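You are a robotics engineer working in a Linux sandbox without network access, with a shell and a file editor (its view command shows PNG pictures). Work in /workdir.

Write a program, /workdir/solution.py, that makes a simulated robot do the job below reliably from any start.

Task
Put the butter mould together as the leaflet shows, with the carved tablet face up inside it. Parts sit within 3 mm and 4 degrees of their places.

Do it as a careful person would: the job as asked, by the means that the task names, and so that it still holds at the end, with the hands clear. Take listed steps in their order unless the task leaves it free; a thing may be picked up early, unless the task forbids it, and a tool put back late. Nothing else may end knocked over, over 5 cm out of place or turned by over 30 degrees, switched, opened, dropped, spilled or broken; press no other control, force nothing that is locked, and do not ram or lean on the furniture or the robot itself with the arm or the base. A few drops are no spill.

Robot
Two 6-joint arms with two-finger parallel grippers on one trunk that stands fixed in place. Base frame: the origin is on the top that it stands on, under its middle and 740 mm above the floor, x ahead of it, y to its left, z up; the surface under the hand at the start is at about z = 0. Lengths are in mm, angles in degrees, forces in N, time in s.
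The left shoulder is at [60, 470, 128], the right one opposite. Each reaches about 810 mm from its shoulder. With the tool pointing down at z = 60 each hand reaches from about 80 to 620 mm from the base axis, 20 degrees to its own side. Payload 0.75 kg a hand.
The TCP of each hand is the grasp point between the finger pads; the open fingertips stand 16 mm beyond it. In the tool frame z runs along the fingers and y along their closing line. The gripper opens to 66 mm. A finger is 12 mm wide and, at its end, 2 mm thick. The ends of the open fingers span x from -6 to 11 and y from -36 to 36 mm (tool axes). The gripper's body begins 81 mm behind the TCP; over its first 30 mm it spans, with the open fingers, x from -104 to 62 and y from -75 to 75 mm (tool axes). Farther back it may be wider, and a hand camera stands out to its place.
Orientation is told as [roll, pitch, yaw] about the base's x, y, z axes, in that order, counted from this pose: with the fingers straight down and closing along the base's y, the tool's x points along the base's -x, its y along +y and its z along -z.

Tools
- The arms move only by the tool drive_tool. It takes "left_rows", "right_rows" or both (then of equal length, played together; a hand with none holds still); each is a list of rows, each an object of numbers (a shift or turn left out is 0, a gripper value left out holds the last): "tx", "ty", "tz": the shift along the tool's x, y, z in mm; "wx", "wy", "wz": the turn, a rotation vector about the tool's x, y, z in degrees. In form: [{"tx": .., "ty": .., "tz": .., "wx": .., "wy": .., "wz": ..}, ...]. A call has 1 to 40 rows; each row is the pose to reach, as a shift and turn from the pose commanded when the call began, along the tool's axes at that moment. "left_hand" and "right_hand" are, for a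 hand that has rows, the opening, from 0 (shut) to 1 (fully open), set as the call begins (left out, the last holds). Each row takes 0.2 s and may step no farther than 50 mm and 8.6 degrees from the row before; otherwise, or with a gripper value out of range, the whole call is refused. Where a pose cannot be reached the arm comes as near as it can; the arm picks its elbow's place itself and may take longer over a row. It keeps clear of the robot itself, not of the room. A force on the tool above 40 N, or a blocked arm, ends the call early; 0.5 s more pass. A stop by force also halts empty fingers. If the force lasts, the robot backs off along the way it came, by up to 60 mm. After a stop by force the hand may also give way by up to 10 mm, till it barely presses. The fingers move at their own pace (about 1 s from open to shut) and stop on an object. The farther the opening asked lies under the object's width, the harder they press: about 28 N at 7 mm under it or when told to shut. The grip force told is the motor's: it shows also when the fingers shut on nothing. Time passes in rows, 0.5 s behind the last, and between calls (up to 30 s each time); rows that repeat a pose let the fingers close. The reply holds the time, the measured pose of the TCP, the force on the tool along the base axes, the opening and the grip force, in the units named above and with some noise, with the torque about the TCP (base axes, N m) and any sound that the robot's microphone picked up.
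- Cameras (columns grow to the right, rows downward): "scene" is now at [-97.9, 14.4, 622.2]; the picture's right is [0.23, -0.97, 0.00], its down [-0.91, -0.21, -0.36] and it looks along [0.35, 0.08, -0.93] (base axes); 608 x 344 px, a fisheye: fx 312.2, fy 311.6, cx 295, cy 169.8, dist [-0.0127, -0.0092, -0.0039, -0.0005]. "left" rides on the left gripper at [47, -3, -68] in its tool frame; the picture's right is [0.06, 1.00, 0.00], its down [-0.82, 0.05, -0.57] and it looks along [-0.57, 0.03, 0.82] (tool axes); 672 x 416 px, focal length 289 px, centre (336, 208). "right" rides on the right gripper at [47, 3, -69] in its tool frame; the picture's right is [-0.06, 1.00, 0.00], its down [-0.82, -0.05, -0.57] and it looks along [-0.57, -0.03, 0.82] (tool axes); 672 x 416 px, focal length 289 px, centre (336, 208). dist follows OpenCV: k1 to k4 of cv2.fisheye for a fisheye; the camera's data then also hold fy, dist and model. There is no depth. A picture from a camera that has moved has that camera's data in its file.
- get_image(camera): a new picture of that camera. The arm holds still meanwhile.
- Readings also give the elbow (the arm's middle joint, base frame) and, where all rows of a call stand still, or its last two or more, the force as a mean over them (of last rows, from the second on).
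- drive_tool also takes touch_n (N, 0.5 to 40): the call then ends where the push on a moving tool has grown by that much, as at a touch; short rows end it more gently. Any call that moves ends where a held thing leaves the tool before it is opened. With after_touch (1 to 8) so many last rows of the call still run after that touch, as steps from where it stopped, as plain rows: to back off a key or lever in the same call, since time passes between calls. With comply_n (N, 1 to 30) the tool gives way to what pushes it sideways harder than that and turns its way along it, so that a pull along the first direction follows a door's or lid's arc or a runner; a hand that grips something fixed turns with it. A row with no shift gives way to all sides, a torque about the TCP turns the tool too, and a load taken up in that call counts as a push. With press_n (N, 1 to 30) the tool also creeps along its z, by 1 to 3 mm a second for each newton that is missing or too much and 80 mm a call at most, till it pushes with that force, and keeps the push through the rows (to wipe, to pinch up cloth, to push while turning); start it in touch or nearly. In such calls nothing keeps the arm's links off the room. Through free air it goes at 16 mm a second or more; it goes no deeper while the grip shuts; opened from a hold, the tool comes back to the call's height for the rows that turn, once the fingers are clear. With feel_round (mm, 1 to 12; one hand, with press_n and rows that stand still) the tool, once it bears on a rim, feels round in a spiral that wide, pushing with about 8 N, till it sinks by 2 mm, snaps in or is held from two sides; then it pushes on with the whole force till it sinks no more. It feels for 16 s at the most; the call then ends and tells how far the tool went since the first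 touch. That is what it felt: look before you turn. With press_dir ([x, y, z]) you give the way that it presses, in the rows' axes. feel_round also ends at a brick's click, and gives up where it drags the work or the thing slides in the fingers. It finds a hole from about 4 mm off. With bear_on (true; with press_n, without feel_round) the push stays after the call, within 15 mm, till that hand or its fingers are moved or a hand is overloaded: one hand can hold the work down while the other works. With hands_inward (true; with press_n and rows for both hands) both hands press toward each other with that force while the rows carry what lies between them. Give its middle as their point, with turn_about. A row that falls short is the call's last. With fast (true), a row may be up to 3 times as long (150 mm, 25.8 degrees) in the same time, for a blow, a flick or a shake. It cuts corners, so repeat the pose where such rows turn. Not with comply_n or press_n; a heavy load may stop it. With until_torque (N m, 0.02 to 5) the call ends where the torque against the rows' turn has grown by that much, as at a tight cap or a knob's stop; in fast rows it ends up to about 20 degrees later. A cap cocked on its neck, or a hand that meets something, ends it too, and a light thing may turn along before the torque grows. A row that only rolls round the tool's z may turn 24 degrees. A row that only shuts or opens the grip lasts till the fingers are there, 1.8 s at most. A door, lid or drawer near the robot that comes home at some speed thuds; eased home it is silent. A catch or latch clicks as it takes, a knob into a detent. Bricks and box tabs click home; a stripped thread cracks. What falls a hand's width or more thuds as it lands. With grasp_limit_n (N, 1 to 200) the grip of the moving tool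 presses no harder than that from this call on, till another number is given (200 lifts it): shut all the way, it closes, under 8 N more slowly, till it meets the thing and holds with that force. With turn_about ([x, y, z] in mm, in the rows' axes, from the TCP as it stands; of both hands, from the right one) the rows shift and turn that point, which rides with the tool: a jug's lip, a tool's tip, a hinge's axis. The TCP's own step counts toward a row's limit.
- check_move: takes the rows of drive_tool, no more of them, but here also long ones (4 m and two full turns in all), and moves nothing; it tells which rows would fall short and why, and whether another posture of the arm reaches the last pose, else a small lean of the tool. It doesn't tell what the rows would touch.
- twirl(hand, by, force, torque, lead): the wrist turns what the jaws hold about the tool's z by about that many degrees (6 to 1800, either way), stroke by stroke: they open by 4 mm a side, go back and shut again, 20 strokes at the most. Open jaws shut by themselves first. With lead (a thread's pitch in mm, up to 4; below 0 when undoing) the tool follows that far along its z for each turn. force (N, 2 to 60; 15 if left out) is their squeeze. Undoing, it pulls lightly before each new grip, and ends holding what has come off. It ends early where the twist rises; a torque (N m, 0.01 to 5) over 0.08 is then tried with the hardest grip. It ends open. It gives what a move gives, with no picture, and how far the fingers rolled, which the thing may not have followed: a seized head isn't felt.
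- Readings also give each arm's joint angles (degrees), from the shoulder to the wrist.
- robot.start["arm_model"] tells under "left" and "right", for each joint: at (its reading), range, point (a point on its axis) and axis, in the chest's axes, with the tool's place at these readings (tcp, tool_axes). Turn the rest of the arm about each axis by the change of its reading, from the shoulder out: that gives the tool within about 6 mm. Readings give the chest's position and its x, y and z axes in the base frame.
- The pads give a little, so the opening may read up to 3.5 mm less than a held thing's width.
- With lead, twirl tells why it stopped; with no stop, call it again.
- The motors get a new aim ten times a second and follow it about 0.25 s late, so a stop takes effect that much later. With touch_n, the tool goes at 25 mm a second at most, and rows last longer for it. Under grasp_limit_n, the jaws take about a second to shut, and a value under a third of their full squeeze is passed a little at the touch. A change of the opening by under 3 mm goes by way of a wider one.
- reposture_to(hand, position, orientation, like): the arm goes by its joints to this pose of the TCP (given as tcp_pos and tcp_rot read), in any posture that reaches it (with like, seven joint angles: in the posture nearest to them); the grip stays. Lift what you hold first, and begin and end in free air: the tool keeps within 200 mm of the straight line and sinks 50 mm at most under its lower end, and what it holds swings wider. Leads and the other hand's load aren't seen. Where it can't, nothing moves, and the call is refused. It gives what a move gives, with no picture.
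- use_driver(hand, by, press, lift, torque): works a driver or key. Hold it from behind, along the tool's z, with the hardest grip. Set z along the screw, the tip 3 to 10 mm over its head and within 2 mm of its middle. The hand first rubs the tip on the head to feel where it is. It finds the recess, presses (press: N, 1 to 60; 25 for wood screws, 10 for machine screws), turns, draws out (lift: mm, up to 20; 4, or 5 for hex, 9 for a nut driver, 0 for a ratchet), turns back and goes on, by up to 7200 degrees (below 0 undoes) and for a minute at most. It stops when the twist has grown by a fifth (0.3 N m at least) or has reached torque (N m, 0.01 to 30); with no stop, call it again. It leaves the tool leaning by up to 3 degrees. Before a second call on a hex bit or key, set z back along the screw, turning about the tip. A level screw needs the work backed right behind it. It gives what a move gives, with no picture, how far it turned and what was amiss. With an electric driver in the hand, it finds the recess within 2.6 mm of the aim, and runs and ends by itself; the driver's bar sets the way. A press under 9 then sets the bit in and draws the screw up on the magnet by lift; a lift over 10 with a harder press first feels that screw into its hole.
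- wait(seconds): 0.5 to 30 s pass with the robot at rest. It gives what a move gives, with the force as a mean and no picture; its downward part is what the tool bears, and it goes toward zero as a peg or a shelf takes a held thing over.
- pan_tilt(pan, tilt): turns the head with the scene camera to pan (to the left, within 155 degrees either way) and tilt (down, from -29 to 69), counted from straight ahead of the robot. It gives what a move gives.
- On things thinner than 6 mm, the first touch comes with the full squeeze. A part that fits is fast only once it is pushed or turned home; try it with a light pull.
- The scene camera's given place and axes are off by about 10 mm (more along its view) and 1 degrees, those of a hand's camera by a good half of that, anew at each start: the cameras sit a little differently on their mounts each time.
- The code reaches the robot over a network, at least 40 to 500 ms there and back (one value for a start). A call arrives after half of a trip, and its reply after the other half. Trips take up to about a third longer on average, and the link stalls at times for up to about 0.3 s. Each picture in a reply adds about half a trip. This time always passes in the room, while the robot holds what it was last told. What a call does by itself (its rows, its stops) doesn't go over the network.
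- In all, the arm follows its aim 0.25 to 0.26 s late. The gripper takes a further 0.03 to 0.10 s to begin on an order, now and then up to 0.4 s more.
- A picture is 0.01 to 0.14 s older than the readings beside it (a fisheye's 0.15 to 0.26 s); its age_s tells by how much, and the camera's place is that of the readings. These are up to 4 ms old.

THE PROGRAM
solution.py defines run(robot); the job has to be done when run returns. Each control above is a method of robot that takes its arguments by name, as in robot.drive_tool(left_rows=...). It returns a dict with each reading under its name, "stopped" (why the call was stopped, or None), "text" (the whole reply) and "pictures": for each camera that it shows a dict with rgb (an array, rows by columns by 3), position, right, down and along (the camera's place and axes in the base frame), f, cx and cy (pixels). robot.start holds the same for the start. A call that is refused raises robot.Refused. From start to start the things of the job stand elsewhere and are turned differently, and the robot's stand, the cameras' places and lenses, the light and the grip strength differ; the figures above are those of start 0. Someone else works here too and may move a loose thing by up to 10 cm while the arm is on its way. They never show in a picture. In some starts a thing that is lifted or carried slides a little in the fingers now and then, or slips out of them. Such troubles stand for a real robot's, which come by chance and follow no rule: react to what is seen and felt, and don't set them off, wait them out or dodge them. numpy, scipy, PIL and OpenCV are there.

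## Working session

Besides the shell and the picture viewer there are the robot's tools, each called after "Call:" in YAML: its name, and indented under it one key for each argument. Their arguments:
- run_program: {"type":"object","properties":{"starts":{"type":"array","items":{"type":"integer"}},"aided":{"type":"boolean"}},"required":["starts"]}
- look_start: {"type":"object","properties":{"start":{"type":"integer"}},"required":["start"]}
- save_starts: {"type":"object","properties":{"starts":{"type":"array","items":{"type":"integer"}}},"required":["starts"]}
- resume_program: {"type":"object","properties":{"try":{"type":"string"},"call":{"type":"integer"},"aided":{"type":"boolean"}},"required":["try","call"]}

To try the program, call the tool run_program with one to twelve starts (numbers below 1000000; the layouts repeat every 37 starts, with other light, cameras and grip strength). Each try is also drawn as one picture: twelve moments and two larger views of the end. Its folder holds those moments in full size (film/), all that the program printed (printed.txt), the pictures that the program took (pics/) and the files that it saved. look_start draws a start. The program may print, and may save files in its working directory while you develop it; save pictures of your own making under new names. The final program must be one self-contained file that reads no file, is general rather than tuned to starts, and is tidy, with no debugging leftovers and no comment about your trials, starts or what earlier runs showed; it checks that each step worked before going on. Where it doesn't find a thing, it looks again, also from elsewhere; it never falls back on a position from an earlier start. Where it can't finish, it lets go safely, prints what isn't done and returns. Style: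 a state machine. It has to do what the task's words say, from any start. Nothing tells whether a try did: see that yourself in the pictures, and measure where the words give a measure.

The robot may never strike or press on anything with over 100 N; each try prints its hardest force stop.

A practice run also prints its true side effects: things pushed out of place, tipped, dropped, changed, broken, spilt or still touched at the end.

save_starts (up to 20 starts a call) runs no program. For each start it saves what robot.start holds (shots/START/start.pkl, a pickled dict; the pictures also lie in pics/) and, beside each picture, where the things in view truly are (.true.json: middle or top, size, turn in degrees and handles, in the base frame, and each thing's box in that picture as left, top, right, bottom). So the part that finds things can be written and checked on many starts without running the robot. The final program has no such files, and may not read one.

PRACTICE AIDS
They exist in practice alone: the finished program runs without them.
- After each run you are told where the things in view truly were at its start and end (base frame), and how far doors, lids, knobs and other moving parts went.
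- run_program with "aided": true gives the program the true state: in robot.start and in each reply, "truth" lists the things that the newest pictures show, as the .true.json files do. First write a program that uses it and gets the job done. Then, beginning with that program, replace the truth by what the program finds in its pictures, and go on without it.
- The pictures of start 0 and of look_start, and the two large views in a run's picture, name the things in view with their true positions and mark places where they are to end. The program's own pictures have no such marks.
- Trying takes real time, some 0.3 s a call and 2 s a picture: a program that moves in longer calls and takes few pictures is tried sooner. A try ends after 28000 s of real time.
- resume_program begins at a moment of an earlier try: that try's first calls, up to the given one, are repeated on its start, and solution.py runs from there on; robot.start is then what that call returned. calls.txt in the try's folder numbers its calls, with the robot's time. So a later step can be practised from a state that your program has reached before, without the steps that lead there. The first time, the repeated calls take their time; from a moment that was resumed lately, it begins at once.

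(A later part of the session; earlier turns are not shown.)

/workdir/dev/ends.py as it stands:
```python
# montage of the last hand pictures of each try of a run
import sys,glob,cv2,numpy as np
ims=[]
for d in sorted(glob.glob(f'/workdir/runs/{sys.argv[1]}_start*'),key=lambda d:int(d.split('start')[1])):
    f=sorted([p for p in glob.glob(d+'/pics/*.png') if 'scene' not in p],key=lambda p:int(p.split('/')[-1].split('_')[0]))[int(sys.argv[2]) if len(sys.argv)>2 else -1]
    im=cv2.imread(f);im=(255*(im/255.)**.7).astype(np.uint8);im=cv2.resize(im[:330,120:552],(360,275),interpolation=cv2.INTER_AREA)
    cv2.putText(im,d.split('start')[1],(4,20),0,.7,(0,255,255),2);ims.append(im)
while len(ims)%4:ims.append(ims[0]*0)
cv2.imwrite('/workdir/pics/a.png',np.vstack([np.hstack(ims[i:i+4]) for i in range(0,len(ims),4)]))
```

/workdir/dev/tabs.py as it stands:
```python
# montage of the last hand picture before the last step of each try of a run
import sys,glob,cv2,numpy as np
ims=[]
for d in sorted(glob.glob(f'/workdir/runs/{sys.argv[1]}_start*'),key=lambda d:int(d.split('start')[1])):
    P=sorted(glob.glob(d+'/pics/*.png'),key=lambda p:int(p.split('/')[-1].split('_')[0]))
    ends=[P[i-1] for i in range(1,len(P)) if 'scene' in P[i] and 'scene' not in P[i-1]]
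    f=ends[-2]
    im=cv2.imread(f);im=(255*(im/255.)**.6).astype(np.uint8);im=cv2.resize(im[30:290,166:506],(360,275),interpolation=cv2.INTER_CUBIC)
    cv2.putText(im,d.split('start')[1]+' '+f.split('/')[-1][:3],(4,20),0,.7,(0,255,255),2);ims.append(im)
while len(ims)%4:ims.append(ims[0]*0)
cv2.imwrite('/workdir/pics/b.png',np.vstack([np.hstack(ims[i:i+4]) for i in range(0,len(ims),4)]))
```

Call:
run_program:
  starts: [231,232,233,234,235,236,237,238,239,240,241,242]

```text
start 231: the program ran to its end; ended at 566 s after 314 calls; force stops 0; side effects: none; picture: runs/049_start231/film.png
truly, at the start (base frame, mm): butter mould base middle [316.0, -3.0, 14.0], turned 99.0 degrees; carved tablet middle [132.0, -275.0, 9.0], turned -121.0 degrees; grooved side middle [208.0, 323.0, 38.0], turned -119.0 degrees; end board middle [434.0, 290.0, 34.0], turned -91.0 degrees; wooden clamp middle [97.0, -3.0, 23.0], turned 34.0 degrees; grooved side middle [257.0, 295.0, 38.0], turned -119.0 degrees; end board middle [432.0, 194.0, 34.0], turned -91.0 degrees; wooden clamp middle [328.0, -519.0, 23.0], turned -162.0 degrees; butter rammer middle [406.0, -283.0, 32.0], turned -85.0 degrees; end holder middle [433.0, 242.0, 8.0], turned -91.0 degrees; side holder middle [233.0, 309.0, 8.0], turned -119.0 degrees; leaflet middle [596.0, -28.0, 133.0], turned -90.0 degrees
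truly, at the end (base frame, mm): butter mould base middle [227.0, 14.0, 14.0], turned 105.0 degrees; carved tablet middle [227.0, 14.0, 30.0], turned -75.0 degrees; grooved side middle [196.0, 6.0, 51.0], turned -75.0 degrees; end board middle [214.0, 67.0, 55.0], turned -165.0 degrees; wooden clamp middle [209.0, 86.0, 76.0], turned 104.0 degrees; grooved side middle [259.0, 22.0, 51.0], turned 105.0 degrees; end board middle [242.0, -38.0, 55.0], turned -165.0 degrees; wooden clamp middle [246.0, -57.0, 76.0], turned -75.0 degrees; butter rammer middle [228.0, 14.0, 97.0], turned -75.0 degrees; side holder middle [232.0, 309.0, 8.0], turned -119.0 degrees; end holder middle [432.0, 242.0, 8.0], turned -91.0 degrees
The butter mould is together.

start 232: the program ran to its end; ended at 562 s after 338 calls; force stops 0; side effects: none; picture: runs/049_start232/film.png
truly, at the start (base frame, mm): butter mould base middle [337.0, 46.0, 14.0], turned 178.0 degrees; carved tablet middle [158.0, -320.0, 9.0], turned 144.0 degrees; grooved side middle [166.0, 332.0, 38.0], turned -104.0 degrees; end board middle [465.0, 385.0, 34.0], turned -94.0 degrees; wooden clamp middle [186.0, -148.0, 23.0], turned -55.0 degrees; grooved side middle [220.0, 318.0, 38.0], turned -104.0 degrees; end board middle [457.0, 289.0, 34.0], turned -94.0 degrees; wooden clamp middle [396.0, -241.0, 23.0], turned 85.0 degrees; butter rammer middle [356.0, -135.0, 32.0], turned 142.0 degrees; side holder middle [193.0, 325.0, 8.0], turned -104.0 degrees; end holder middle [461.0, 337.0, 8.0], turned -94.0 degrees; leaflet middle [615.0, 85.0, 133.0], turned -92.0 degrees
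truly, at the end (base frame, mm): butter mould base middle [205.0, 14.0, 14.0], turned -180.0 degrees; carved tablet middle [206.0, 14.0, 30.0], turned -180.0 degrees; grooved side middle [206.0, -19.0, 51.0], turned 0.0 degrees; end board middle [260.0, 15.0, 55.0], turned -90.0 degrees; wooden clamp middle [132.0, 14.0, 76.0], turned 0.0 degrees; grooved side middle [205.0, 47.0, 51.0], turned -180.0 degrees; end board middle [151.0, 14.0, 55.0], turned -90.0 degrees; wooden clamp middle [280.0, 15.0, 76.0], turned 0.0 degrees; butter rammer middle [207.0, 15.0, 97.0], turned -180.0 degrees; side holder middle [192.0, 326.0, 8.0], turned -104.0 degrees; end holder middle [460.0, 338.0, 8.0], turned -94.0 degrees
The butter mould is together.

start 233: the program ran to its end; ended at 559 s after 316 calls; force stops 0; side effects: none; picture: runs/049_start233/film.png
truly, at the start (base frame, mm): butter mould base middle [309.0, -63.0, 14.0], turned -131.0 degrees; carved tablet middle [218.0, -399.0, 9.0], turned -141.0 degrees; grooved side middle [63.0, 184.0, 38.0], turned -52.0 degrees; end board middle [323.0, 314.0, 34.0], turned -119.0 degrees; wooden clamp middle [371.0, -296.0, 23.0], turned -25.0 degrees; grooved side middle [107.0, 219.0, 38.0], turned -52.0 degrees; end board middle [276.0, 230.0, 34.0], turned -119.0 degrees; wooden clamp middle [388.0, -465.0, 23.0], turned 121.0 degrees; butter rammer middle [-2.0, -137.0, 32.0], turned 122.0 degrees; end holder middle [299.0, 272.0, 8.0], turned -119.0 degrees; leaflet middle [576.0, -126.0, 133.0], turned -87.0 degrees; side holder middle [85.0, 201.0, 8.0], turned -52.0 degrees
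truly, at the end (base frame, mm): butter mould base middle [216.0, -26.0, 14.0], turned -136.0 degrees; carved tablet middle [215.0, -26.0, 30.0], turned -136.0 degrees; grooved side middle [238.0, -50.0, 51.0], turned 44.0 degrees; end board middle [253.0, 12.0, 55.0], turned 134.0 degrees; wooden clamp middle [163.0, -78.0, 76.0], turned 44.0 degrees; grooved side middle [192.0, -3.0, 51.0], turned -136.0 degrees; end board middle [176.0, -64.0, 55.0], turned 134.0 degrees; wooden clamp middle [268.0, 26.0, 76.0], turned -136.0 degrees; butter rammer middle [215.0, -26.0, 97.0], turned 44.0 degrees; end holder middle [298.0, 274.0, 8.0], turned -119.0 degrees
The butter mould is together.

start 234: the program ran to its end; ended at 710 s after 322 calls; force stops 0; side effects: none; picture: runs/049_start234/film.png
truly, at the start (base frame, mm): butter mould base middle [135.0, -69.0, 14.0], turned -94.0 degrees; carved tablet middle [268.0, -170.0, 9.0], turned -99.0 degrees; grooved side middle [39.0, 256.0, 38.0], turned -118.0 degrees; end board middle [293.0, 267.0, 34.0], turned -86.0 degrees; wooden clamp middle [275.0, -401.0, 23.0], turned -108.0 degrees; grooved side middle [88.0, 230.0, 38.0], turned -118.0 degrees; end board middle [301.0, 171.0, 34.0], turned -86.0 degrees; wooden clamp middle [-11.0, -218.0, 23.0], turned 150.0 degrees; butter rammer middle [263.0, -315.0, 32.0], turned -17.0 degrees; leaflet middle [457.0, -107.0, 133.0], turned -89.0 degrees; end holder middle [297.0, 219.0, 8.0], turned -86.0 degrees; side holder middle [63.0, 243.0, 8.0], turned -118.0 degrees
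truly, at the end (base frame, mm): butter mould base middle [156.0, -14.0, 14.0], turned -90.0 degrees; carved tablet middle [156.0, -14.0, 30.0], turned -90.0 degrees; grooved side middle [124.0, -14.0, 51.0], turned -90.0 degrees; end board middle [157.0, 41.0, 55.0], turned -179.0 degrees; wooden clamp middle [157.0, 60.0, 76.0], turned -90.0 degrees; grooved side middle [189.0, -13.0, 51.0], turned 90.0 degrees; end board middle [156.0, -68.0, 55.0], turned 1.0 degrees; wooden clamp middle [156.0, -88.0, 76.0], turned 90.0 degrees; butter rammer middle [156.0, -15.0, 97.0], turned 91.0 degrees; end holder middle [298.0, 220.0, 8.0], turned -86.0 degrees
The butter mould is together.

start 235: the program ran to its end; ended at 606 s after 322 calls; force stops 0; side effects: none; picture: runs/049_start235/film.png
truly, at the start (base frame, mm): butter mould base middle [328.0, -98.0, 14.0], turned 119.0 degrees; carved tablet middle [321.0, -496.0, 9.0], turned -21.0 degrees; grooved side middle [173.0, 242.0, 38.0], turned -76.0 degrees; end board middle [492.0, 242.0, 34.0], turned -105.0 degrees; wooden clamp middle [92.0, -131.0, 23.0], turned 41.0 degrees; grooved side middle [227.0, 256.0, 38.0], turned -76.0 degrees; end board middle [467.0, 149.0, 34.0], turned -105.0 degrees; wooden clamp middle [413.0, -308.0, 23.0], turned 11.0 degrees; butter rammer middle [298.0, -351.0, 32.0], turned -50.0 degrees; end holder middle [479.0, 195.0, 8.0], turned -105.0 degrees; side holder middle [200.0, 249.0, 8.0], turned -76.0 degrees; leaflet middle [589.0, -135.0, 133.0], turned -88.0 degrees
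truly, at the end (base frame, mm): butter mould base middle [210.0, -10.0, 14.0], turned 164.0 degrees; carved tablet middle [210.0, -10.0, 30.0], turned -16.0 degrees; grooved side middle [201.0, -42.0, 51.0], turned -16.0 degrees; end board middle [158.0, 5.0, 55.0], turned -106.0 degrees; wooden clamp middle [281.0, -30.0, 76.0], turned -16.0 degrees; grooved side middle [219.0, 22.0, 51.0], turned 164.0 degrees; end board middle [262.0, -24.0, 55.0], turned -106.0 degrees; wooden clamp middle [139.0, 10.0, 76.0], turned -16.0 degrees; butter rammer middle [210.0, -10.0, 97.0], turned -16.0 degrees; side holder middle [200.0, 251.0, 8.0], turned -76.0 degrees
The butter mould is together.

start 236: the program ran to its end; ended at 657 s after 345 calls; force stops 0; side effects: none; picture: runs/049_start236/film.png
truly, at the start (base frame, mm): butter mould base middle [375.0, 175.0, 14.0], turned -117.0 degrees; carved tablet middle [163.0, 136.0, 9.0], turned -33.0 degrees; grooved side middle [258.0, 460.0, 38.0], turned -86.0 degrees; end board middle [432.0, 478.0, 34.0], turned -96.0 degrees; wooden clamp middle [239.0, -150.0, 23.0], turned -36.0 degrees; grooved side middle [314.0, 464.0, 38.0], turned -86.0 degrees; end board middle [421.0, 383.0, 34.0], turned -96.0 degrees; wooden clamp middle [213.0, -33.0, 23.0], turned -141.0 degrees; butter rammer middle [355.0, -54.0, 32.0], turned 75.0 degrees; end holder middle [427.0, 431.0, 8.0], turned -96.0 degrees; side holder middle [286.0, 462.0, 8.0], turned -86.0 degrees; leaflet middle [613.0, 225.0, 133.0], turned -88.0 degrees
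truly, at the end (base frame, mm): butter mould base middle [354.0, 98.0, 14.0], turned 180.0 degrees; grooved side middle [354.0, 65.0, 51.0], turned 0.0 degrees; end board middle [408.0, 97.0, 55.0], turned -90.0 degrees; wooden clamp middle [428.0, 97.0, 76.0], turned -1.0 degrees; grooved side middle [354.0, 131.0, 51.0], turned 180.0 degrees; end board middle [300.0, 98.0, 55.0], turned -90.0 degrees; wooden clamp middle [280.0, 98.0, 76.0], turned 180.0 degrees; butter rammer middle [354.0, 98.0, 97.0], turned 180.0 degrees; side holder middle [285.0, 462.0, 8.0], turned -86.0 degrees; end holder middle [426.0, 431.0, 8.0], turned -96.0 degrees
Held up in state GRASP: the rammer is not where it was seen.
The butter mould is together.

start 237: the program ran to its end; ended at 531 s after 305 calls; force stops 0; side effects: none; picture: runs/049_start237/film.png
truly, at the start (base frame, mm): butter mould base middle [295.0, -20.0, 14.0], turned 20.0 degrees; carved tablet middle [297.0, -358.0, 9.0], turned -13.0 degrees; grooved side middle [197.0, 254.0, 38.0], turned -119.0 degrees; end board middle [375.0, 265.0, 34.0], turned -96.0 degrees; wooden clamp middle [252.0, -166.0, 23.0], turned -104.0 degrees; grooved side middle [246.0, 227.0, 38.0], turned -119.0 degrees; end board middle [365.0, 170.0, 34.0], turned -96.0 degrees; wooden clamp middle [272.0, -488.0, 23.0], turned -58.0 degrees; butter rammer middle [430.0, -294.0, 32.0], turned 6.0 degrees; end holder middle [370.0, 217.0, 8.0], turned -96.0 degrees; side holder middle [221.0, 240.0, 8.0], turned -119.0 degrees; leaflet middle [571.0, 68.0, 133.0], turned -91.0 degrees
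truly, at the end (base frame, mm): butter mould base middle [251.0, -3.0, 14.0], turned 0.0 degrees; carved tablet middle [251.0, -2.0, 30.0], turned 0.0 degrees; grooved side middle [250.0, -36.0, 51.0], turned 0.0 degrees; end board middle [304.0, -3.0, 55.0], turned -90.0 degrees; wooden clamp middle [325.0, -3.0, 76.0], turned -180.0 degrees; grooved side middle [250.0, 30.0, 51.0], turned -180.0 degrees; end board middle [196.0, -3.0, 55.0], turned -90.0 degrees; wooden clamp middle [177.0, -3.0, 76.0], turned 0.0 degrees; butter rammer middle [250.0, -3.0, 97.0], turned 0.0 degrees; side holder middle [221.0, 240.0, 8.0], turned -119.0 degrees; end holder middle [370.0, 217.0, 8.0], turned -96.0 degrees
Held up in state GRASP: the rammer is not where it was seen.
The butter mould is together.

start 238: the program ran to its end; ended at 536 s after 313 calls; force stops 0; side effects: none; picture: runs/049_start238/film.png
truly, at the start (base frame, mm): butter mould base middle [313.0, -25.0, 14.0], turned 179.0 degrees; carved tablet middle [167.0, -250.0, 9.0], turned 0.0 degrees; grooved side middle [155.0, 243.0, 38.0], turned -64.0 degrees; end board middle [334.0, 225.0, 34.0], turned -83.0 degrees; wooden clamp middle [268.0, -265.0, 23.0], turned -160.0 degrees; grooved side middle [205.0, 268.0, 38.0], turned -64.0 degrees; end board middle [346.0, 130.0, 34.0], turned -83.0 degrees; wooden clamp middle [254.0, -413.0, 23.0], turned -132.0 degrees; butter rammer middle [120.0, -32.0, 32.0], turned -124.0 degrees; end holder middle [340.0, 178.0, 8.0], turned -83.0 degrees; leaflet middle [573.0, 46.0, 133.0], turned -101.0 degrees; side holder middle [180.0, 255.0, 8.0], turned -64.0 degrees
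truly, at the end (base frame, mm): butter mould base middle [314.0, -27.0, 14.0], turned 179.0 degrees; carved tablet middle [314.0, -27.0, 30.0], turned -1.0 degrees; grooved side middle [313.0, -60.0, 51.0], turned -1.0 degrees; end board middle [368.0, -28.0, 55.0], turned -91.0 degrees; wooden clamp middle [239.0, -26.0, 76.0], turned 179.0 degrees; grooved side middle [314.0, 6.0, 51.0], turned 179.0 degrees; end board middle [259.0, -26.0, 55.0], turned -91.0 degrees; wooden clamp middle [388.0, -28.0, 76.0], turned 179.0 degrees; butter rammer middle [314.0, -27.0, 97.0], turned 179.0 degrees; side holder middle [179.0, 257.0, 8.0], turned -64.0 degrees
Held up in state SEAT: the end is not where it was seen.
The butter mould is together.

start 239: the program ran to its end; ended at 934 s after 429 calls; force stops 0; side effects: none; picture: runs/049_start239/film.png
truly, at the start (base frame, mm): butter mould base middle [211.0, -60.0, 14.0], turned -67.0 degrees; carved tablet middle [280.0, -412.0, 9.0], turned 96.0 degrees; grooved side middle [162.0, 219.0, 38.0], turned -53.0 degrees; end board middle [381.0, 216.0, 34.0], turned -100.0 degrees; wooden clamp middle [127.0, -242.0, 23.0], turned -113.0 degrees; grooved side middle [207.0, 252.0, 38.0], turned -53.0 degrees; end board middle [364.0, 121.0, 34.0], turned -100.0 degrees; wooden clamp middle [363.0, -271.0, 23.0], turned -102.0 degrees; butter rammer middle [398.0, -62.0, 32.0], turned 63.0 degrees; end holder middle [373.0, 168.0, 8.0], turned -100.0 degrees; leaflet middle [573.0, -70.0, 133.0], turned -91.0 degrees; side holder middle [185.0, 236.0, 8.0], turned -53.0 degrees
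truly, at the end (base frame, mm): butter mould base middle [219.0, -14.0, 14.0], turned -29.0 degrees; carved tablet middle [219.0, -15.0, 30.0], turned 151.0 degrees; grooved side middle [203.0, -43.0, 51.0], turned -29.0 degrees; end board middle [266.0, -41.0, 55.0], turned -119.0 degrees; wooden clamp middle [283.0, -50.0, 76.0], turned 150.0 degrees; grooved side middle [235.0, 15.0, 51.0], turned 151.0 degrees; end board middle [172.0, 12.0, 55.0], turned -119.0 degrees; wooden clamp middle [154.0, 22.0, 76.0], turned -29.0 degrees; butter rammer middle [219.0, -15.0, 97.0], turned -29.0 degrees; side holder middle [184.0, 236.0, 8.0], turned -54.0 degrees
Held up in state CARRY: the end slipped from the fingers.
Held up in state GRASP: the end is not where it was seen.
The butter mould is together.

start 240: the program ran to its end; ended at 752 s after 320 calls; force stops 0; side effects: none; picture: runs/049_start240/film.png
truly, at the start (base frame, mm): butter mould base middle [249.0, -48.0, 14.0], turned 166.0 degrees; carved tablet middle [437.0, -63.0, 9.0], turned -126.0 degrees; grooved side middle [230.0, 268.0, 38.0], turned -105.0 degrees; end board middle [403.0, 293.0, 34.0], turned -96.0 degrees; wooden clamp middle [80.0, -193.0, 23.0], turned -148.0 degrees; grooved side middle [284.0, 253.0, 38.0], turned -105.0 degrees; end board middle [393.0, 198.0, 34.0], turned -96.0 degrees; wooden clamp middle [476.0, -263.0, 23.0], turned -57.0 degrees; butter rammer middle [312.0, -302.0, 32.0], turned 112.0 degrees; side holder middle [257.0, 260.0, 8.0], turned -105.0 degrees; end holder middle [398.0, 245.0, 8.0], turned -96.0 degrees; leaflet middle [639.0, 19.0, 133.0], turned -85.0 degrees
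truly, at the end (base frame, mm): butter mould base middle [250.0, -50.0, 14.0], turned 166.0 degrees; carved tablet middle [250.0, -50.0, 30.0], turned 165.0 degrees; grooved side middle [258.0, -17.0, 51.0], turned 166.0 degrees; end board middle [302.0, -64.0, 55.0], turned -105.0 degrees; wooden clamp middle [322.0, -68.0, 76.0], turned 166.0 degrees; grooved side middle [241.0, -82.0, 51.0], turned -14.0 degrees; end board middle [197.0, -37.0, 55.0], turned -104.0 degrees; wooden clamp middle [178.0, -31.0, 76.0], turned -14.0 degrees; butter rammer middle [250.0, -51.0, 97.0], turned 166.0 degrees; side holder middle [256.0, 261.0, 8.0], turned -105.0 degrees; end holder middle [398.0, 245.0, 8.0], turned -96.0 degrees
Held up in state CHECK: the side does not sit right.
The butter mould is together.

start 241: the program ran to its end; ended at 539 s after 306 calls; force stops 0; side effects: none; picture: runs/049_start241/film.png
truly, at the start (base frame, mm): butter mould base middle [393.0, -46.0, 14.0], turned -69.0 degrees; carved tablet middle [182.0, -237.0, 9.0], turned -22.0 degrees; grooved side middle [193.0, 244.0, 38.0], turned -73.0 degrees; end board middle [446.0, 281.0, 34.0], turned -124.0 degrees; wooden clamp middle [359.0, -226.0, 23.0], turned 116.0 degrees; grooved side middle [246.0, 260.0, 38.0], turned -73.0 degrees; end board middle [393.0, 201.0, 34.0], turned -124.0 degrees; wooden clamp middle [277.0, -523.0, 23.0], turned -139.0 degrees; butter rammer middle [436.0, -395.0, 32.0], turned -95.0 degrees; end holder middle [419.0, 241.0, 8.0], turned -124.0 degrees; leaflet middle [632.0, -72.0, 133.0], turned -86.0 degrees; side holder middle [220.0, 252.0, 8.0], turned -73.0 degrees
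truly, at the end (base frame, mm): butter mould base middle [220.0, -2.0, 14.0], turned -30.0 degrees; carved tablet middle [220.0, -2.0, 30.0], turned -30.0 degrees; grooved side middle [204.0, -30.0, 51.0], turned -30.0 degrees; end board middle [267.0, -29.0, 55.0], turned -120.0 degrees; wooden clamp middle [284.0, -38.0, 76.0], turned 150.0 degrees; grooved side middle [236.0, 27.0, 51.0], turned 150.0 degrees; end board middle [173.0, 25.0, 55.0], turned -120.0 degrees; wooden clamp middle [156.0, 35.0, 76.0], turned -30.0 degrees; butter rammer middle [219.0, -1.0, 97.0], turned -29.0 degrees; side holder middle [220.0, 253.0, 8.0], turned -73.0 degrees; end holder middle [420.0, 240.0, 8.0], turned -123.0 degrees
The butter mould is together.

start 242: the program ran to its end; ended at 718 s after 411 calls; force stops 0; side effects: none; picture: runs/049_start242/film.png
truly, at the start (base frame, mm): butter mould base middle [283.0, 177.0, 14.0], turned 104.0 degrees; carved tablet middle [127.0, 37.0, 9.0], turned 114.0 degrees; grooved side middle [216.0, 420.0, 38.0], turned -88.0 degrees; end board middle [350.0, 509.0, 34.0], turned -94.0 degrees; wooden clamp middle [287.0, -250.0, 23.0], turned 121.0 degrees; grooved side middle [272.0, 422.0, 38.0], turned -88.0 degrees; end board middle [343.0, 413.0, 34.0], turned -94.0 degrees; wooden clamp middle [219.0, -366.0, 23.0], turned 128.0 degrees; butter rammer middle [313.0, -124.0, 32.0], turned 16.0 degrees; side holder middle [244.0, 421.0, 8.0], turned -88.0 degrees; end holder middle [346.0, 461.0, 8.0], turned -94.0 degrees; leaflet middle [532.0, 195.0, 133.0], turned -88.0 degrees
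truly, at the end (base frame, mm): butter mould base middle [261.0, 51.0, 14.0], turned 118.0 degrees; carved tablet middle [261.0, 51.0, 30.0], turned 118.0 degrees; grooved side middle [291.0, 68.0, 51.0], turned 118.0 degrees; end board middle [287.0, 4.0, 55.0], turned -152.0 degrees; wooden clamp middle [226.0, 117.0, 76.0], turned 118.0 degrees; grooved side middle [232.0, 36.0, 51.0], turned -62.0 degrees; end board middle [236.0, 100.0, 55.0], turned -152.0 degrees; wooden clamp middle [296.0, -13.0, 76.0], turned -62.0 degrees; butter rammer middle [262.0, 53.0, 97.0], turned -62.0 degrees; end holder middle [345.0, 461.0, 8.0], turned -93.0 degrees; side holder middle [243.0, 421.0, 8.0], turned -88.0 degrees
Held up in state CARRY: the clamp is not where it was seen.
Held up in state CHOOSE: the clamp is not where it was seen.
The butter mould is together.
```

```bash
cd /workdir; cat dev/ev.py; python3 dev/ev.py <<'E'
231;227 14 105;227 14 30 -75;196 6 51 -75;214 67 55 -165;209 86 76 104;259 22 51 105;242 -38 55 -165;246 -57 76 -75;228 14 97 -75
232;205 14 -180;206 14 30 -180;206 -19 51 0;260 15 55 -90;132 14 76 0;205 47 51 -180;151 14 55 -90;280 15 76 0;207 15 97 -180
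233;216 -26 -136;215 -26 30 -136;238 -50 51 44;253 12 55 134;163 -78 76 44;192 -3 51 -136;176 -64 55 134;268 26 76 -136;215 -26 97 44
234;156 -14 -90;156 -14 30 -90;124 -14 51 -90;157 41 55 -179;157 60 76 -90;189 -13 51 90;156 -68 55 1;156 -88 76 90;156 -15 97 91
235;210 -10 164;210 -10 30 -16;201 -42 51 -16;158 5 55 -106;281 -30 76 -16;219 22 51 164;262 -24 55 -106;139 10 76 -16;210 -10 97 -16
236;354 98 180;354 98 30 180;354 65 51 0;408 97 55 -90;428 97 76 -1;354 131 51 180;300 98 55 -90;280 98 76 180;354 98 97 180
237;251 -3 0;251 -2 30 0;250 -36 51 0;304 -3 55 -90;325 -3 76 -180;250 30 51 -180;196 -3 55 -90;177 -3 76 0;250 -3 97 0
238;314 -27 179;314 -27 30 -1;313 -60 51 -1;368 -28 55 -91;239 -26 76 179;314 6 51 179;259 -26 55 -91;388 -28 76 179;314 -27 97 179
239;219 -14 -29;219 -15 30 151;203 -43 51 -29;266 -41 55 -119;283 -50 76 150;235 15 51 151;172 12 55 -119;154 22 76 -29;219 -15 97 -29
240;250 -50 166;250 -50 30 165;258 -17 51 166;302 -64 55 -105;322 -68 76 166;241 -82 51 -14;197 -37 55 -104;178 -31 76 -14;250 -51 97 166
241;220 -2 -30;220 -2 30 -30;204 -30 51 -30;267 -29 55 -120;284 -38 76 150;236 27 51 150;173 25 55 -120;156 35 76 -30;219 -1 97 -29
242;261 51 118;261 51 30 118;291 68 51 118;287 4 55 -152;226 117 76 118;232 36 51 -62;236 100 55 -152;296 -13 76 -62;262 53 97 -62
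E
python3 dev/ends.py 049; python3 dev/tabs.py 049
```

```text
# rows: start; base x y yaw; then tablet, side, end, clamp, side, end, clamp, rammer as x y z yaw
import sys,numpy as np
K=['tablet','side','end','clamp','side','end','clamp','rammer']
for l in sys.stdin:
    if not l.strip():continue
    p=[np.array(s.split(),float) for s in l.split(';')];n=int(p[0][0]);bx,by,ba=p[1]
    c,s=np.cos(np.radians(ba)),np.sin(np.radians(ba));out=[];seen=set()
    for k,(x,y,z,a) in zip(K,p[2:]):
        u,v=c*(x-bx)+s*(y-by),-s*(x-bx)+c*(y-by)
        su,sv,sz,sa={'tablet':(0,0,30,0),'side':(0,33*np.sign(v),51,0 if v<0 else 180),'end':(54*np.sign(u),0,55,90),'clamp':(74*np.sign(u),0,76,0),'rammer':(0,0,97,0)}[k]
        per=360 if k=='side' else 180
        out.append((np.linalg.norm([u-su,v-sv,z-sz]),abs((a-ba-sa+per/2)%per-per/2),k));seen.add((k,su,sv))
    d=max(out);a=max(out,key=lambda o:o[1])
    print(n,'OK ' if d[0]<=3 and a[1]<=4 and len(seen)==8 else 'BAD',f'worst {d[0]:.1f} mm ({d[2]}), {a[1]:.0f} deg ({a[2]})',' '.join(f'{o[0]:.1f}' for o in out))
231 OK  worst 1.3 mm (end), 1 deg (clamp) 0.0 1.0 1.3 1.3 0.6 1.0 0.5 1.0
232 OK  worst 2.2 mm (rammer), 0 deg (tablet) 1.0 1.0 1.4 1.0 0.0 0.0 1.4 2.2
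233 OK  worst 1.9 mm (end), 0 deg (tablet) 1.0 1.0 1.9 0.6 1.3 1.3 1.4 1.0
234 OK  worst 1.4 mm (end), 1 deg (end) 0.0 1.0 1.4 1.0 1.0 0.0 0.0 1.0
235 OK  worst 0.9 mm (end), 0 deg (tablet) 0.0 0.3 0.1 0.4 0.3 0.9 0.4 0.0
236 OK  worst 1.0 mm (end), 1 deg (clamp) 0.0 0.0 1.0 1.0 0.0 0.0 0.0 0.0
237 OK  worst 1.0 mm (tablet), 0 deg (tablet) 1.0 1.0 1.0 0.0 1.0 1.0 0.0 1.0
238 OK  worst 1.1 mm (clamp), 0 deg (tablet) 0.0 0.4 0.1 1.1 0.6 1.0 0.3 0.0
239 OK  worst 1.0 mm (tablet), 1 deg (clamp) 1.0 0.1 0.9 0.7 0.1 0.3 0.3 1.0
240 OK  worst 1.1 mm (clamp), 1 deg (tablet) 0.0 1.0 1.0 0.2 1.0 0.6 1.1 1.0
241 OK  worst 1.4 mm (rammer), 1 deg (rammer) 0.0 0.8 0.2 1.0 0.7 0.2 0.1 1.4
242 OK  worst 2.2 mm (rammer), 0 deg (tablet) 0.0 1.7 0.9 0.7 0.5 1.4 1.4 2.2
```

View /workdir/pics/a.png

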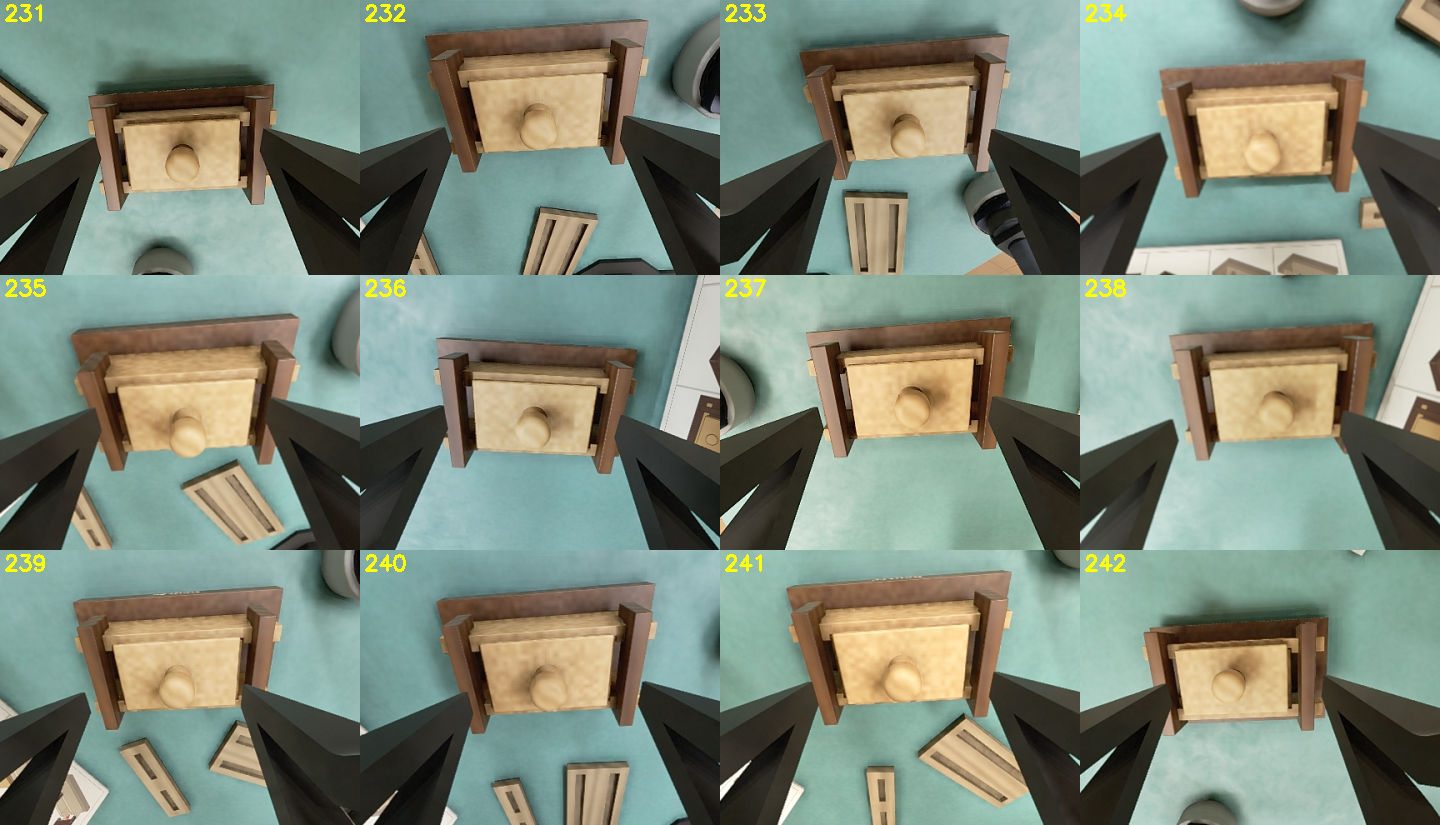

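View /workdir/pics/b.png

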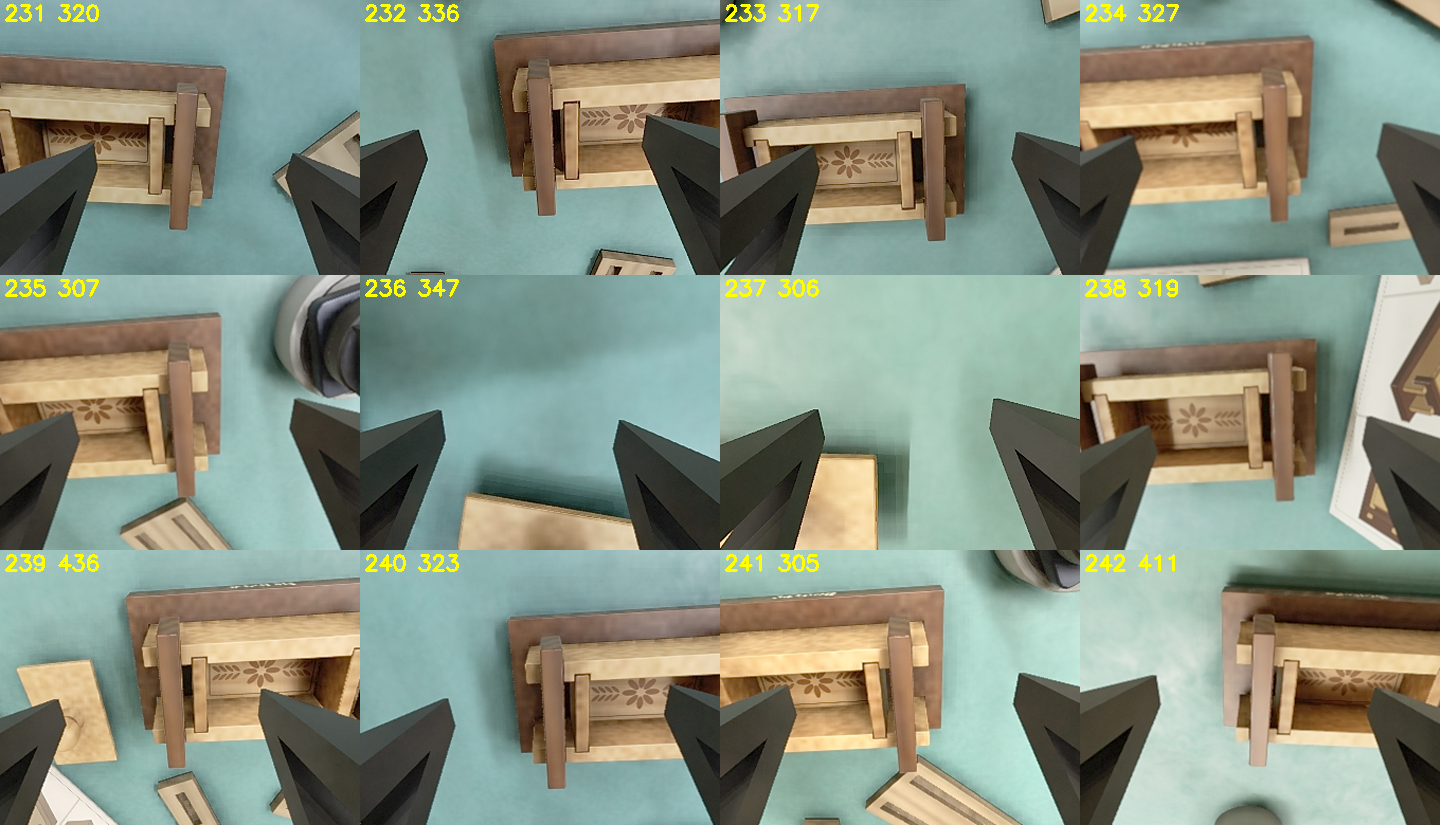

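```bash
cd /workdir; cat dev/tabs.py; for s in 236 237 242 238; do echo $s; ls runs/049_start$s/pics | grep png | tail -32 | tr '\n' ' '; echo; done
```

```text
# montage of the last hand picture before the last step of each try of a run
import sys,glob,cv2,numpy as np
ims=[]
for d in sorted(glob.glob(f'/workdir/runs/{sys.argv[1]}_start*'),key=lambda d:int(d.split('start')[1])):
    P=sorted(glob.glob(d+'/pics/*.png'),key=lambda p:int(p.split('/')[-1].split('_')[0]))
    ends=[P[i-1] for i in range(1,len(P)) if 'scene' in P[i] and 'scene' not in P[i-1]]
    f=ends[-2]
    im=cv2.imread(f);im=(255*(im/255.)**.6).astype(np.uint8);im=cv2.resize(im[30:290,166:506],(360,275),interpolation=cv2.INTER_CUBIC)
    cv2.putText(im,d.split('start')[1]+' '+f.split('/')[-1][:3],(4,20),0,.7,(0,255,255),2);ims.append(im)
while len(ims)%4:ims.append(ims[0]*0)
cv2.imwrite('/workdir/pics/b.png',np.vstack([np.hstack(ims[i:i+4]) for i in range(0,len(ims),4)]))
236
273_left.png 276_left.png 281_left.png 284_left.png 289_left.png 291_scene.png 293_right.png 296_right.png 302_right.png 310_right.png 312_scene.png 314_left.png 317_left.png 323_left.png 326_left.png 330_left.png 333_left.png 338_left.png 341_scene.png 344_left.png 347_left.png 353_scene.png 356_left.png 359_left.png 365_left.png 368_left.png 371_left.png 374_left.png 376_left.png 381_left.png 386_left.png 389_scene.png 
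237
231_left.png 233_scene.png 237_right.png 242_right.png 249_right.png 251_right.png 254_right.png 259_right.png 262_right.png 267_right.png 269_scene.png 271_right.png 274_right.png 280_right.png 283_right.png 286_right.png 290_right.png 293_right.png 299_right.png 301_scene.png 303_right.png 306_right.png 311_scene.png 313_right.png 316_right.png 322_right.png 324_right.png 328_right.png 330_right.png 335_right.png 340_right.png 342_scene.png 
242
348_right.png 350_right.png 353_right.png 358_right.png 361_right.png 366_right.png 369_scene.png 371_left.png 372_left.png 374_left.png 377_left.png 383_left.png 385_left.png 389_left.png 392_left.png 396_left.png 399_left.png 402_left.png 406_left.png 411_left.png 413_scene.png 415_right.png 418_right.png 425_right.png 429_right.png 432_right.png 435_right.png 438_right.png 440_right.png 445_right.png 450_right.png 454_scene.png 
238
237_scene.png 243_right.png 246_right.png 253_right.png 255_right.png 258_right.png 261_right.png 264_right.png 269_right.png 272_right.png 277_right.png 280_scene.png 283_right.png 287_right.png 293_right.png 296_right.png 299_right.png 303_right.png 306_right.png 311_right.png 314_right.png 319_right.png 321_scene.png 323_right.png 326_right.png 332_right.png 334_right.png 338_right.png 340_right.png 345_right.png 350_right.png 352_scene.png 
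```

```bash
cd /workdir; python3 - <<'E'
import cv2,numpy as np
L=[(236,'338_left'),(236,'341_scene'),(236,'353_scene'),(237,'299_right'),(237,'301_scene'),(237,'311_scene')]
ims=[]
for s,n in L:
    im=cv2.imread(f'runs/049_start{s}/pics/{n}.png');im=(255*(im/255.)**.7).astype(np.uint8);im=cv2.resize(im,(600,360))
    cv2.putText(im,f'{s} {n}',(4,20),0,.7,(0,255,255),2);ims.append(im)
cv2.imwrite('pics/c.png',np.vstack([np.hstack(ims[:3]),np.hstack(ims[3:])]))
E
```

```text
(no output)
```

View /workdir/pics/c.png

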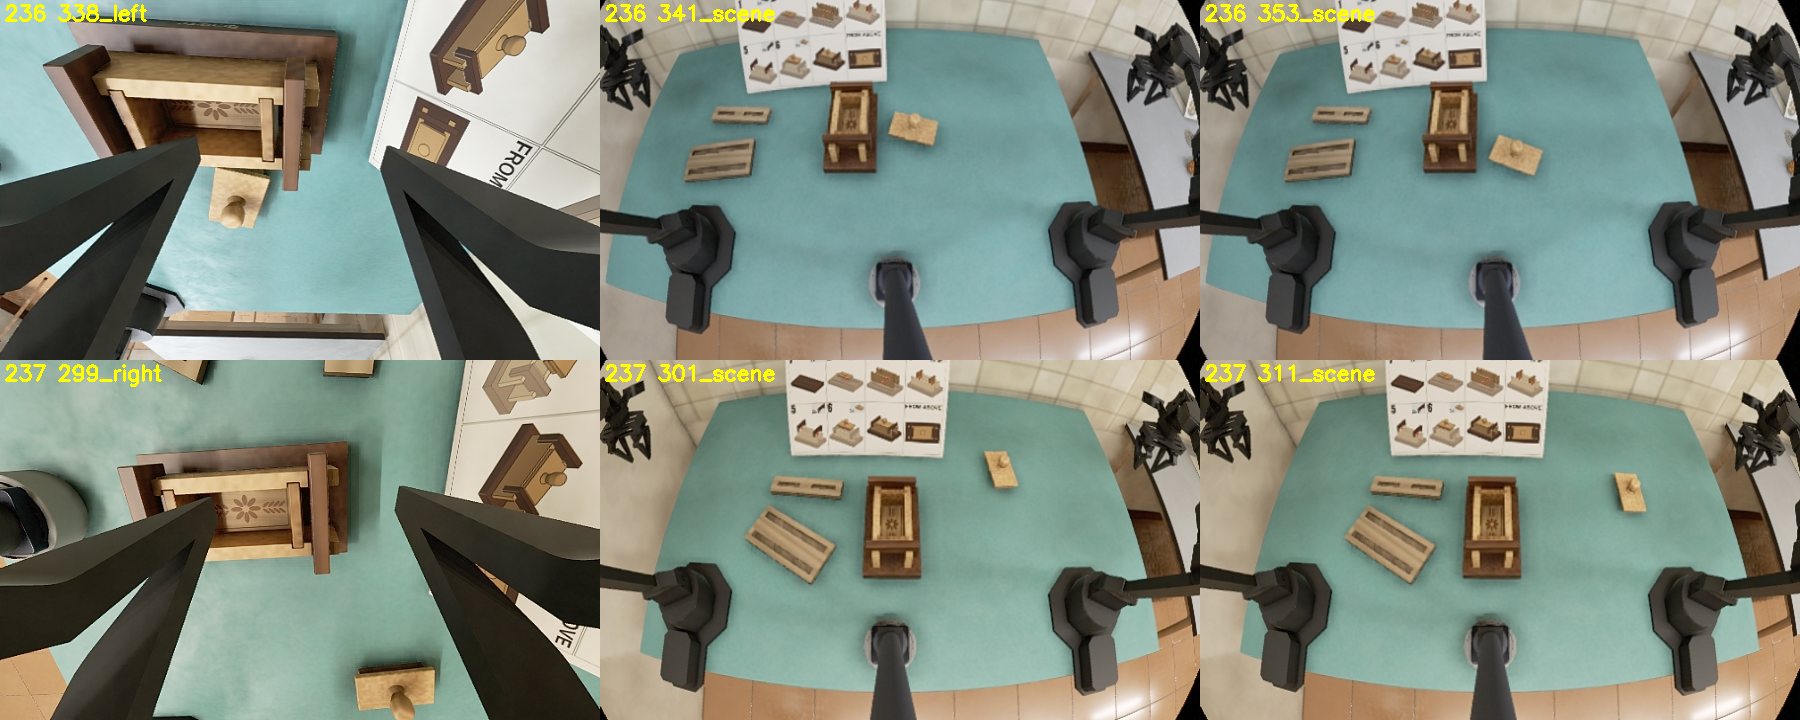

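```bash
cd /workdir; ls runs/049_start242/pics | grep png | tr '\n' ' '; echo; ls runs/049_start238/pics | grep png | tr '\n' ' '; echo; head -5 runs/049_start242/calls.txt | cut -c1-200
```

```text
000_left.png 000_right.png 000_scene.png 002_scene.png 005_scene.png 010_left.png 013_left.png 018_right.png 021_right.png 022_scene.png 024_left.png 028_left.png 037_left.png 045_left.png 048_scene.png 052_scene.png 056_scene.png 058_left.png 063_left.png 070_left.png 073_left.png 076_left.png 083_left.png 086_left.png 092_left.png 096_scene.png 105_left.png 112_left.png 120_left.png 122_left.png 126_left.png 129_left.png 135_left.png 138_left.png 144_left.png 146_scene.png 155_left.png 166_left.png 173_left.png 175_left.png 178_left.png 182_left.png 185_left.png 191_left.png 194_left.png 198_left.png 200_left.png 203_left.png 209_left.png 212_left.png 217_left.png 220_scene.png 222_left.png 225_left.png 232_left.png 234_left.png 240_left.png 247_left.png 253_left.png 255_scene.png 257_left.png 260_left.png 267_left.png 269_left.png 274_left.png 278_left.png 283_left.png 285_scene.png 289_right.png 292_right.png 298_right.png 302_scene.png 303_right.png 318_scene.png 321_right.png 323_right.png 325_right.png 326_right.png 333_right.png 340_right.png 348_right.png 350_right.png 353_right.png 358_right.png 361_right.png 366_right.png 369_scene.png 371_left.png 372_left.png 374_left.png 377_left.png 383_left.png 385_left.png 389_left.png 392_left.png 396_left.png 399_left.png 402_left.png 406_left.png 411_left.png 413_scene.png 415_right.png 418_right.png 425_right.png 429_right.png 432_right.png 435_right.png 438_right.png 440_right.png 445_right.png 450_right.png 454_scene.png 
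000_left.png 000_right.png 000_scene.png 002_scene.png 005_scene.png 010_left.png 013_left.png 018_right.png 021_right.png 022_scene.png 028_right.png 033_right.png 036_right.png 044_right.png 046_right.png 050_right.png 053_right.png 057_right.png 064_right.png 067_right.png 074_right.png 076_scene.png 080_left.png 085_left.png 093_left.png 095_left.png 099_left.png 102_left.png 106_left.png 112_left.png 115_left.png 121_left.png 125_scene.png 130_left.png 138_left.png 146_left.png 148_left.png 151_left.png 155_left.png 161_left.png 165_left.png 170_left.png 173_scene.png 175_left.png 178_left.png 185_left.png 187_left.png 193_left.png 196_left.png 202_left.png 204_scene.png 206_left.png 209_left.png 216_left.png 218_left.png 224_left.png 229_left.png 234_left.png 237_scene.png 243_right.png 246_right.png 253_right.png 255_right.png 258_right.png 261_right.png 264_right.png 269_right.png 272_right.png 277_right.png 280_scene.png 283_right.png 287_right.png 293_right.png 296_right.png 299_right.png 303_right.png 306_right.png 311_right.png 314_right.png 319_right.png 321_scene.png 323_right.png 326_right.png 332_right.png 334_right.png 338_right.png 340_right.png 345_right.png 350_right.png 352_scene.png 
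1 1.4 s pan_tilt
2 1.5 s get_image
3 2.3 s reposture_to
4 3.1 s reposture_to
5 3.2 s get_image
```

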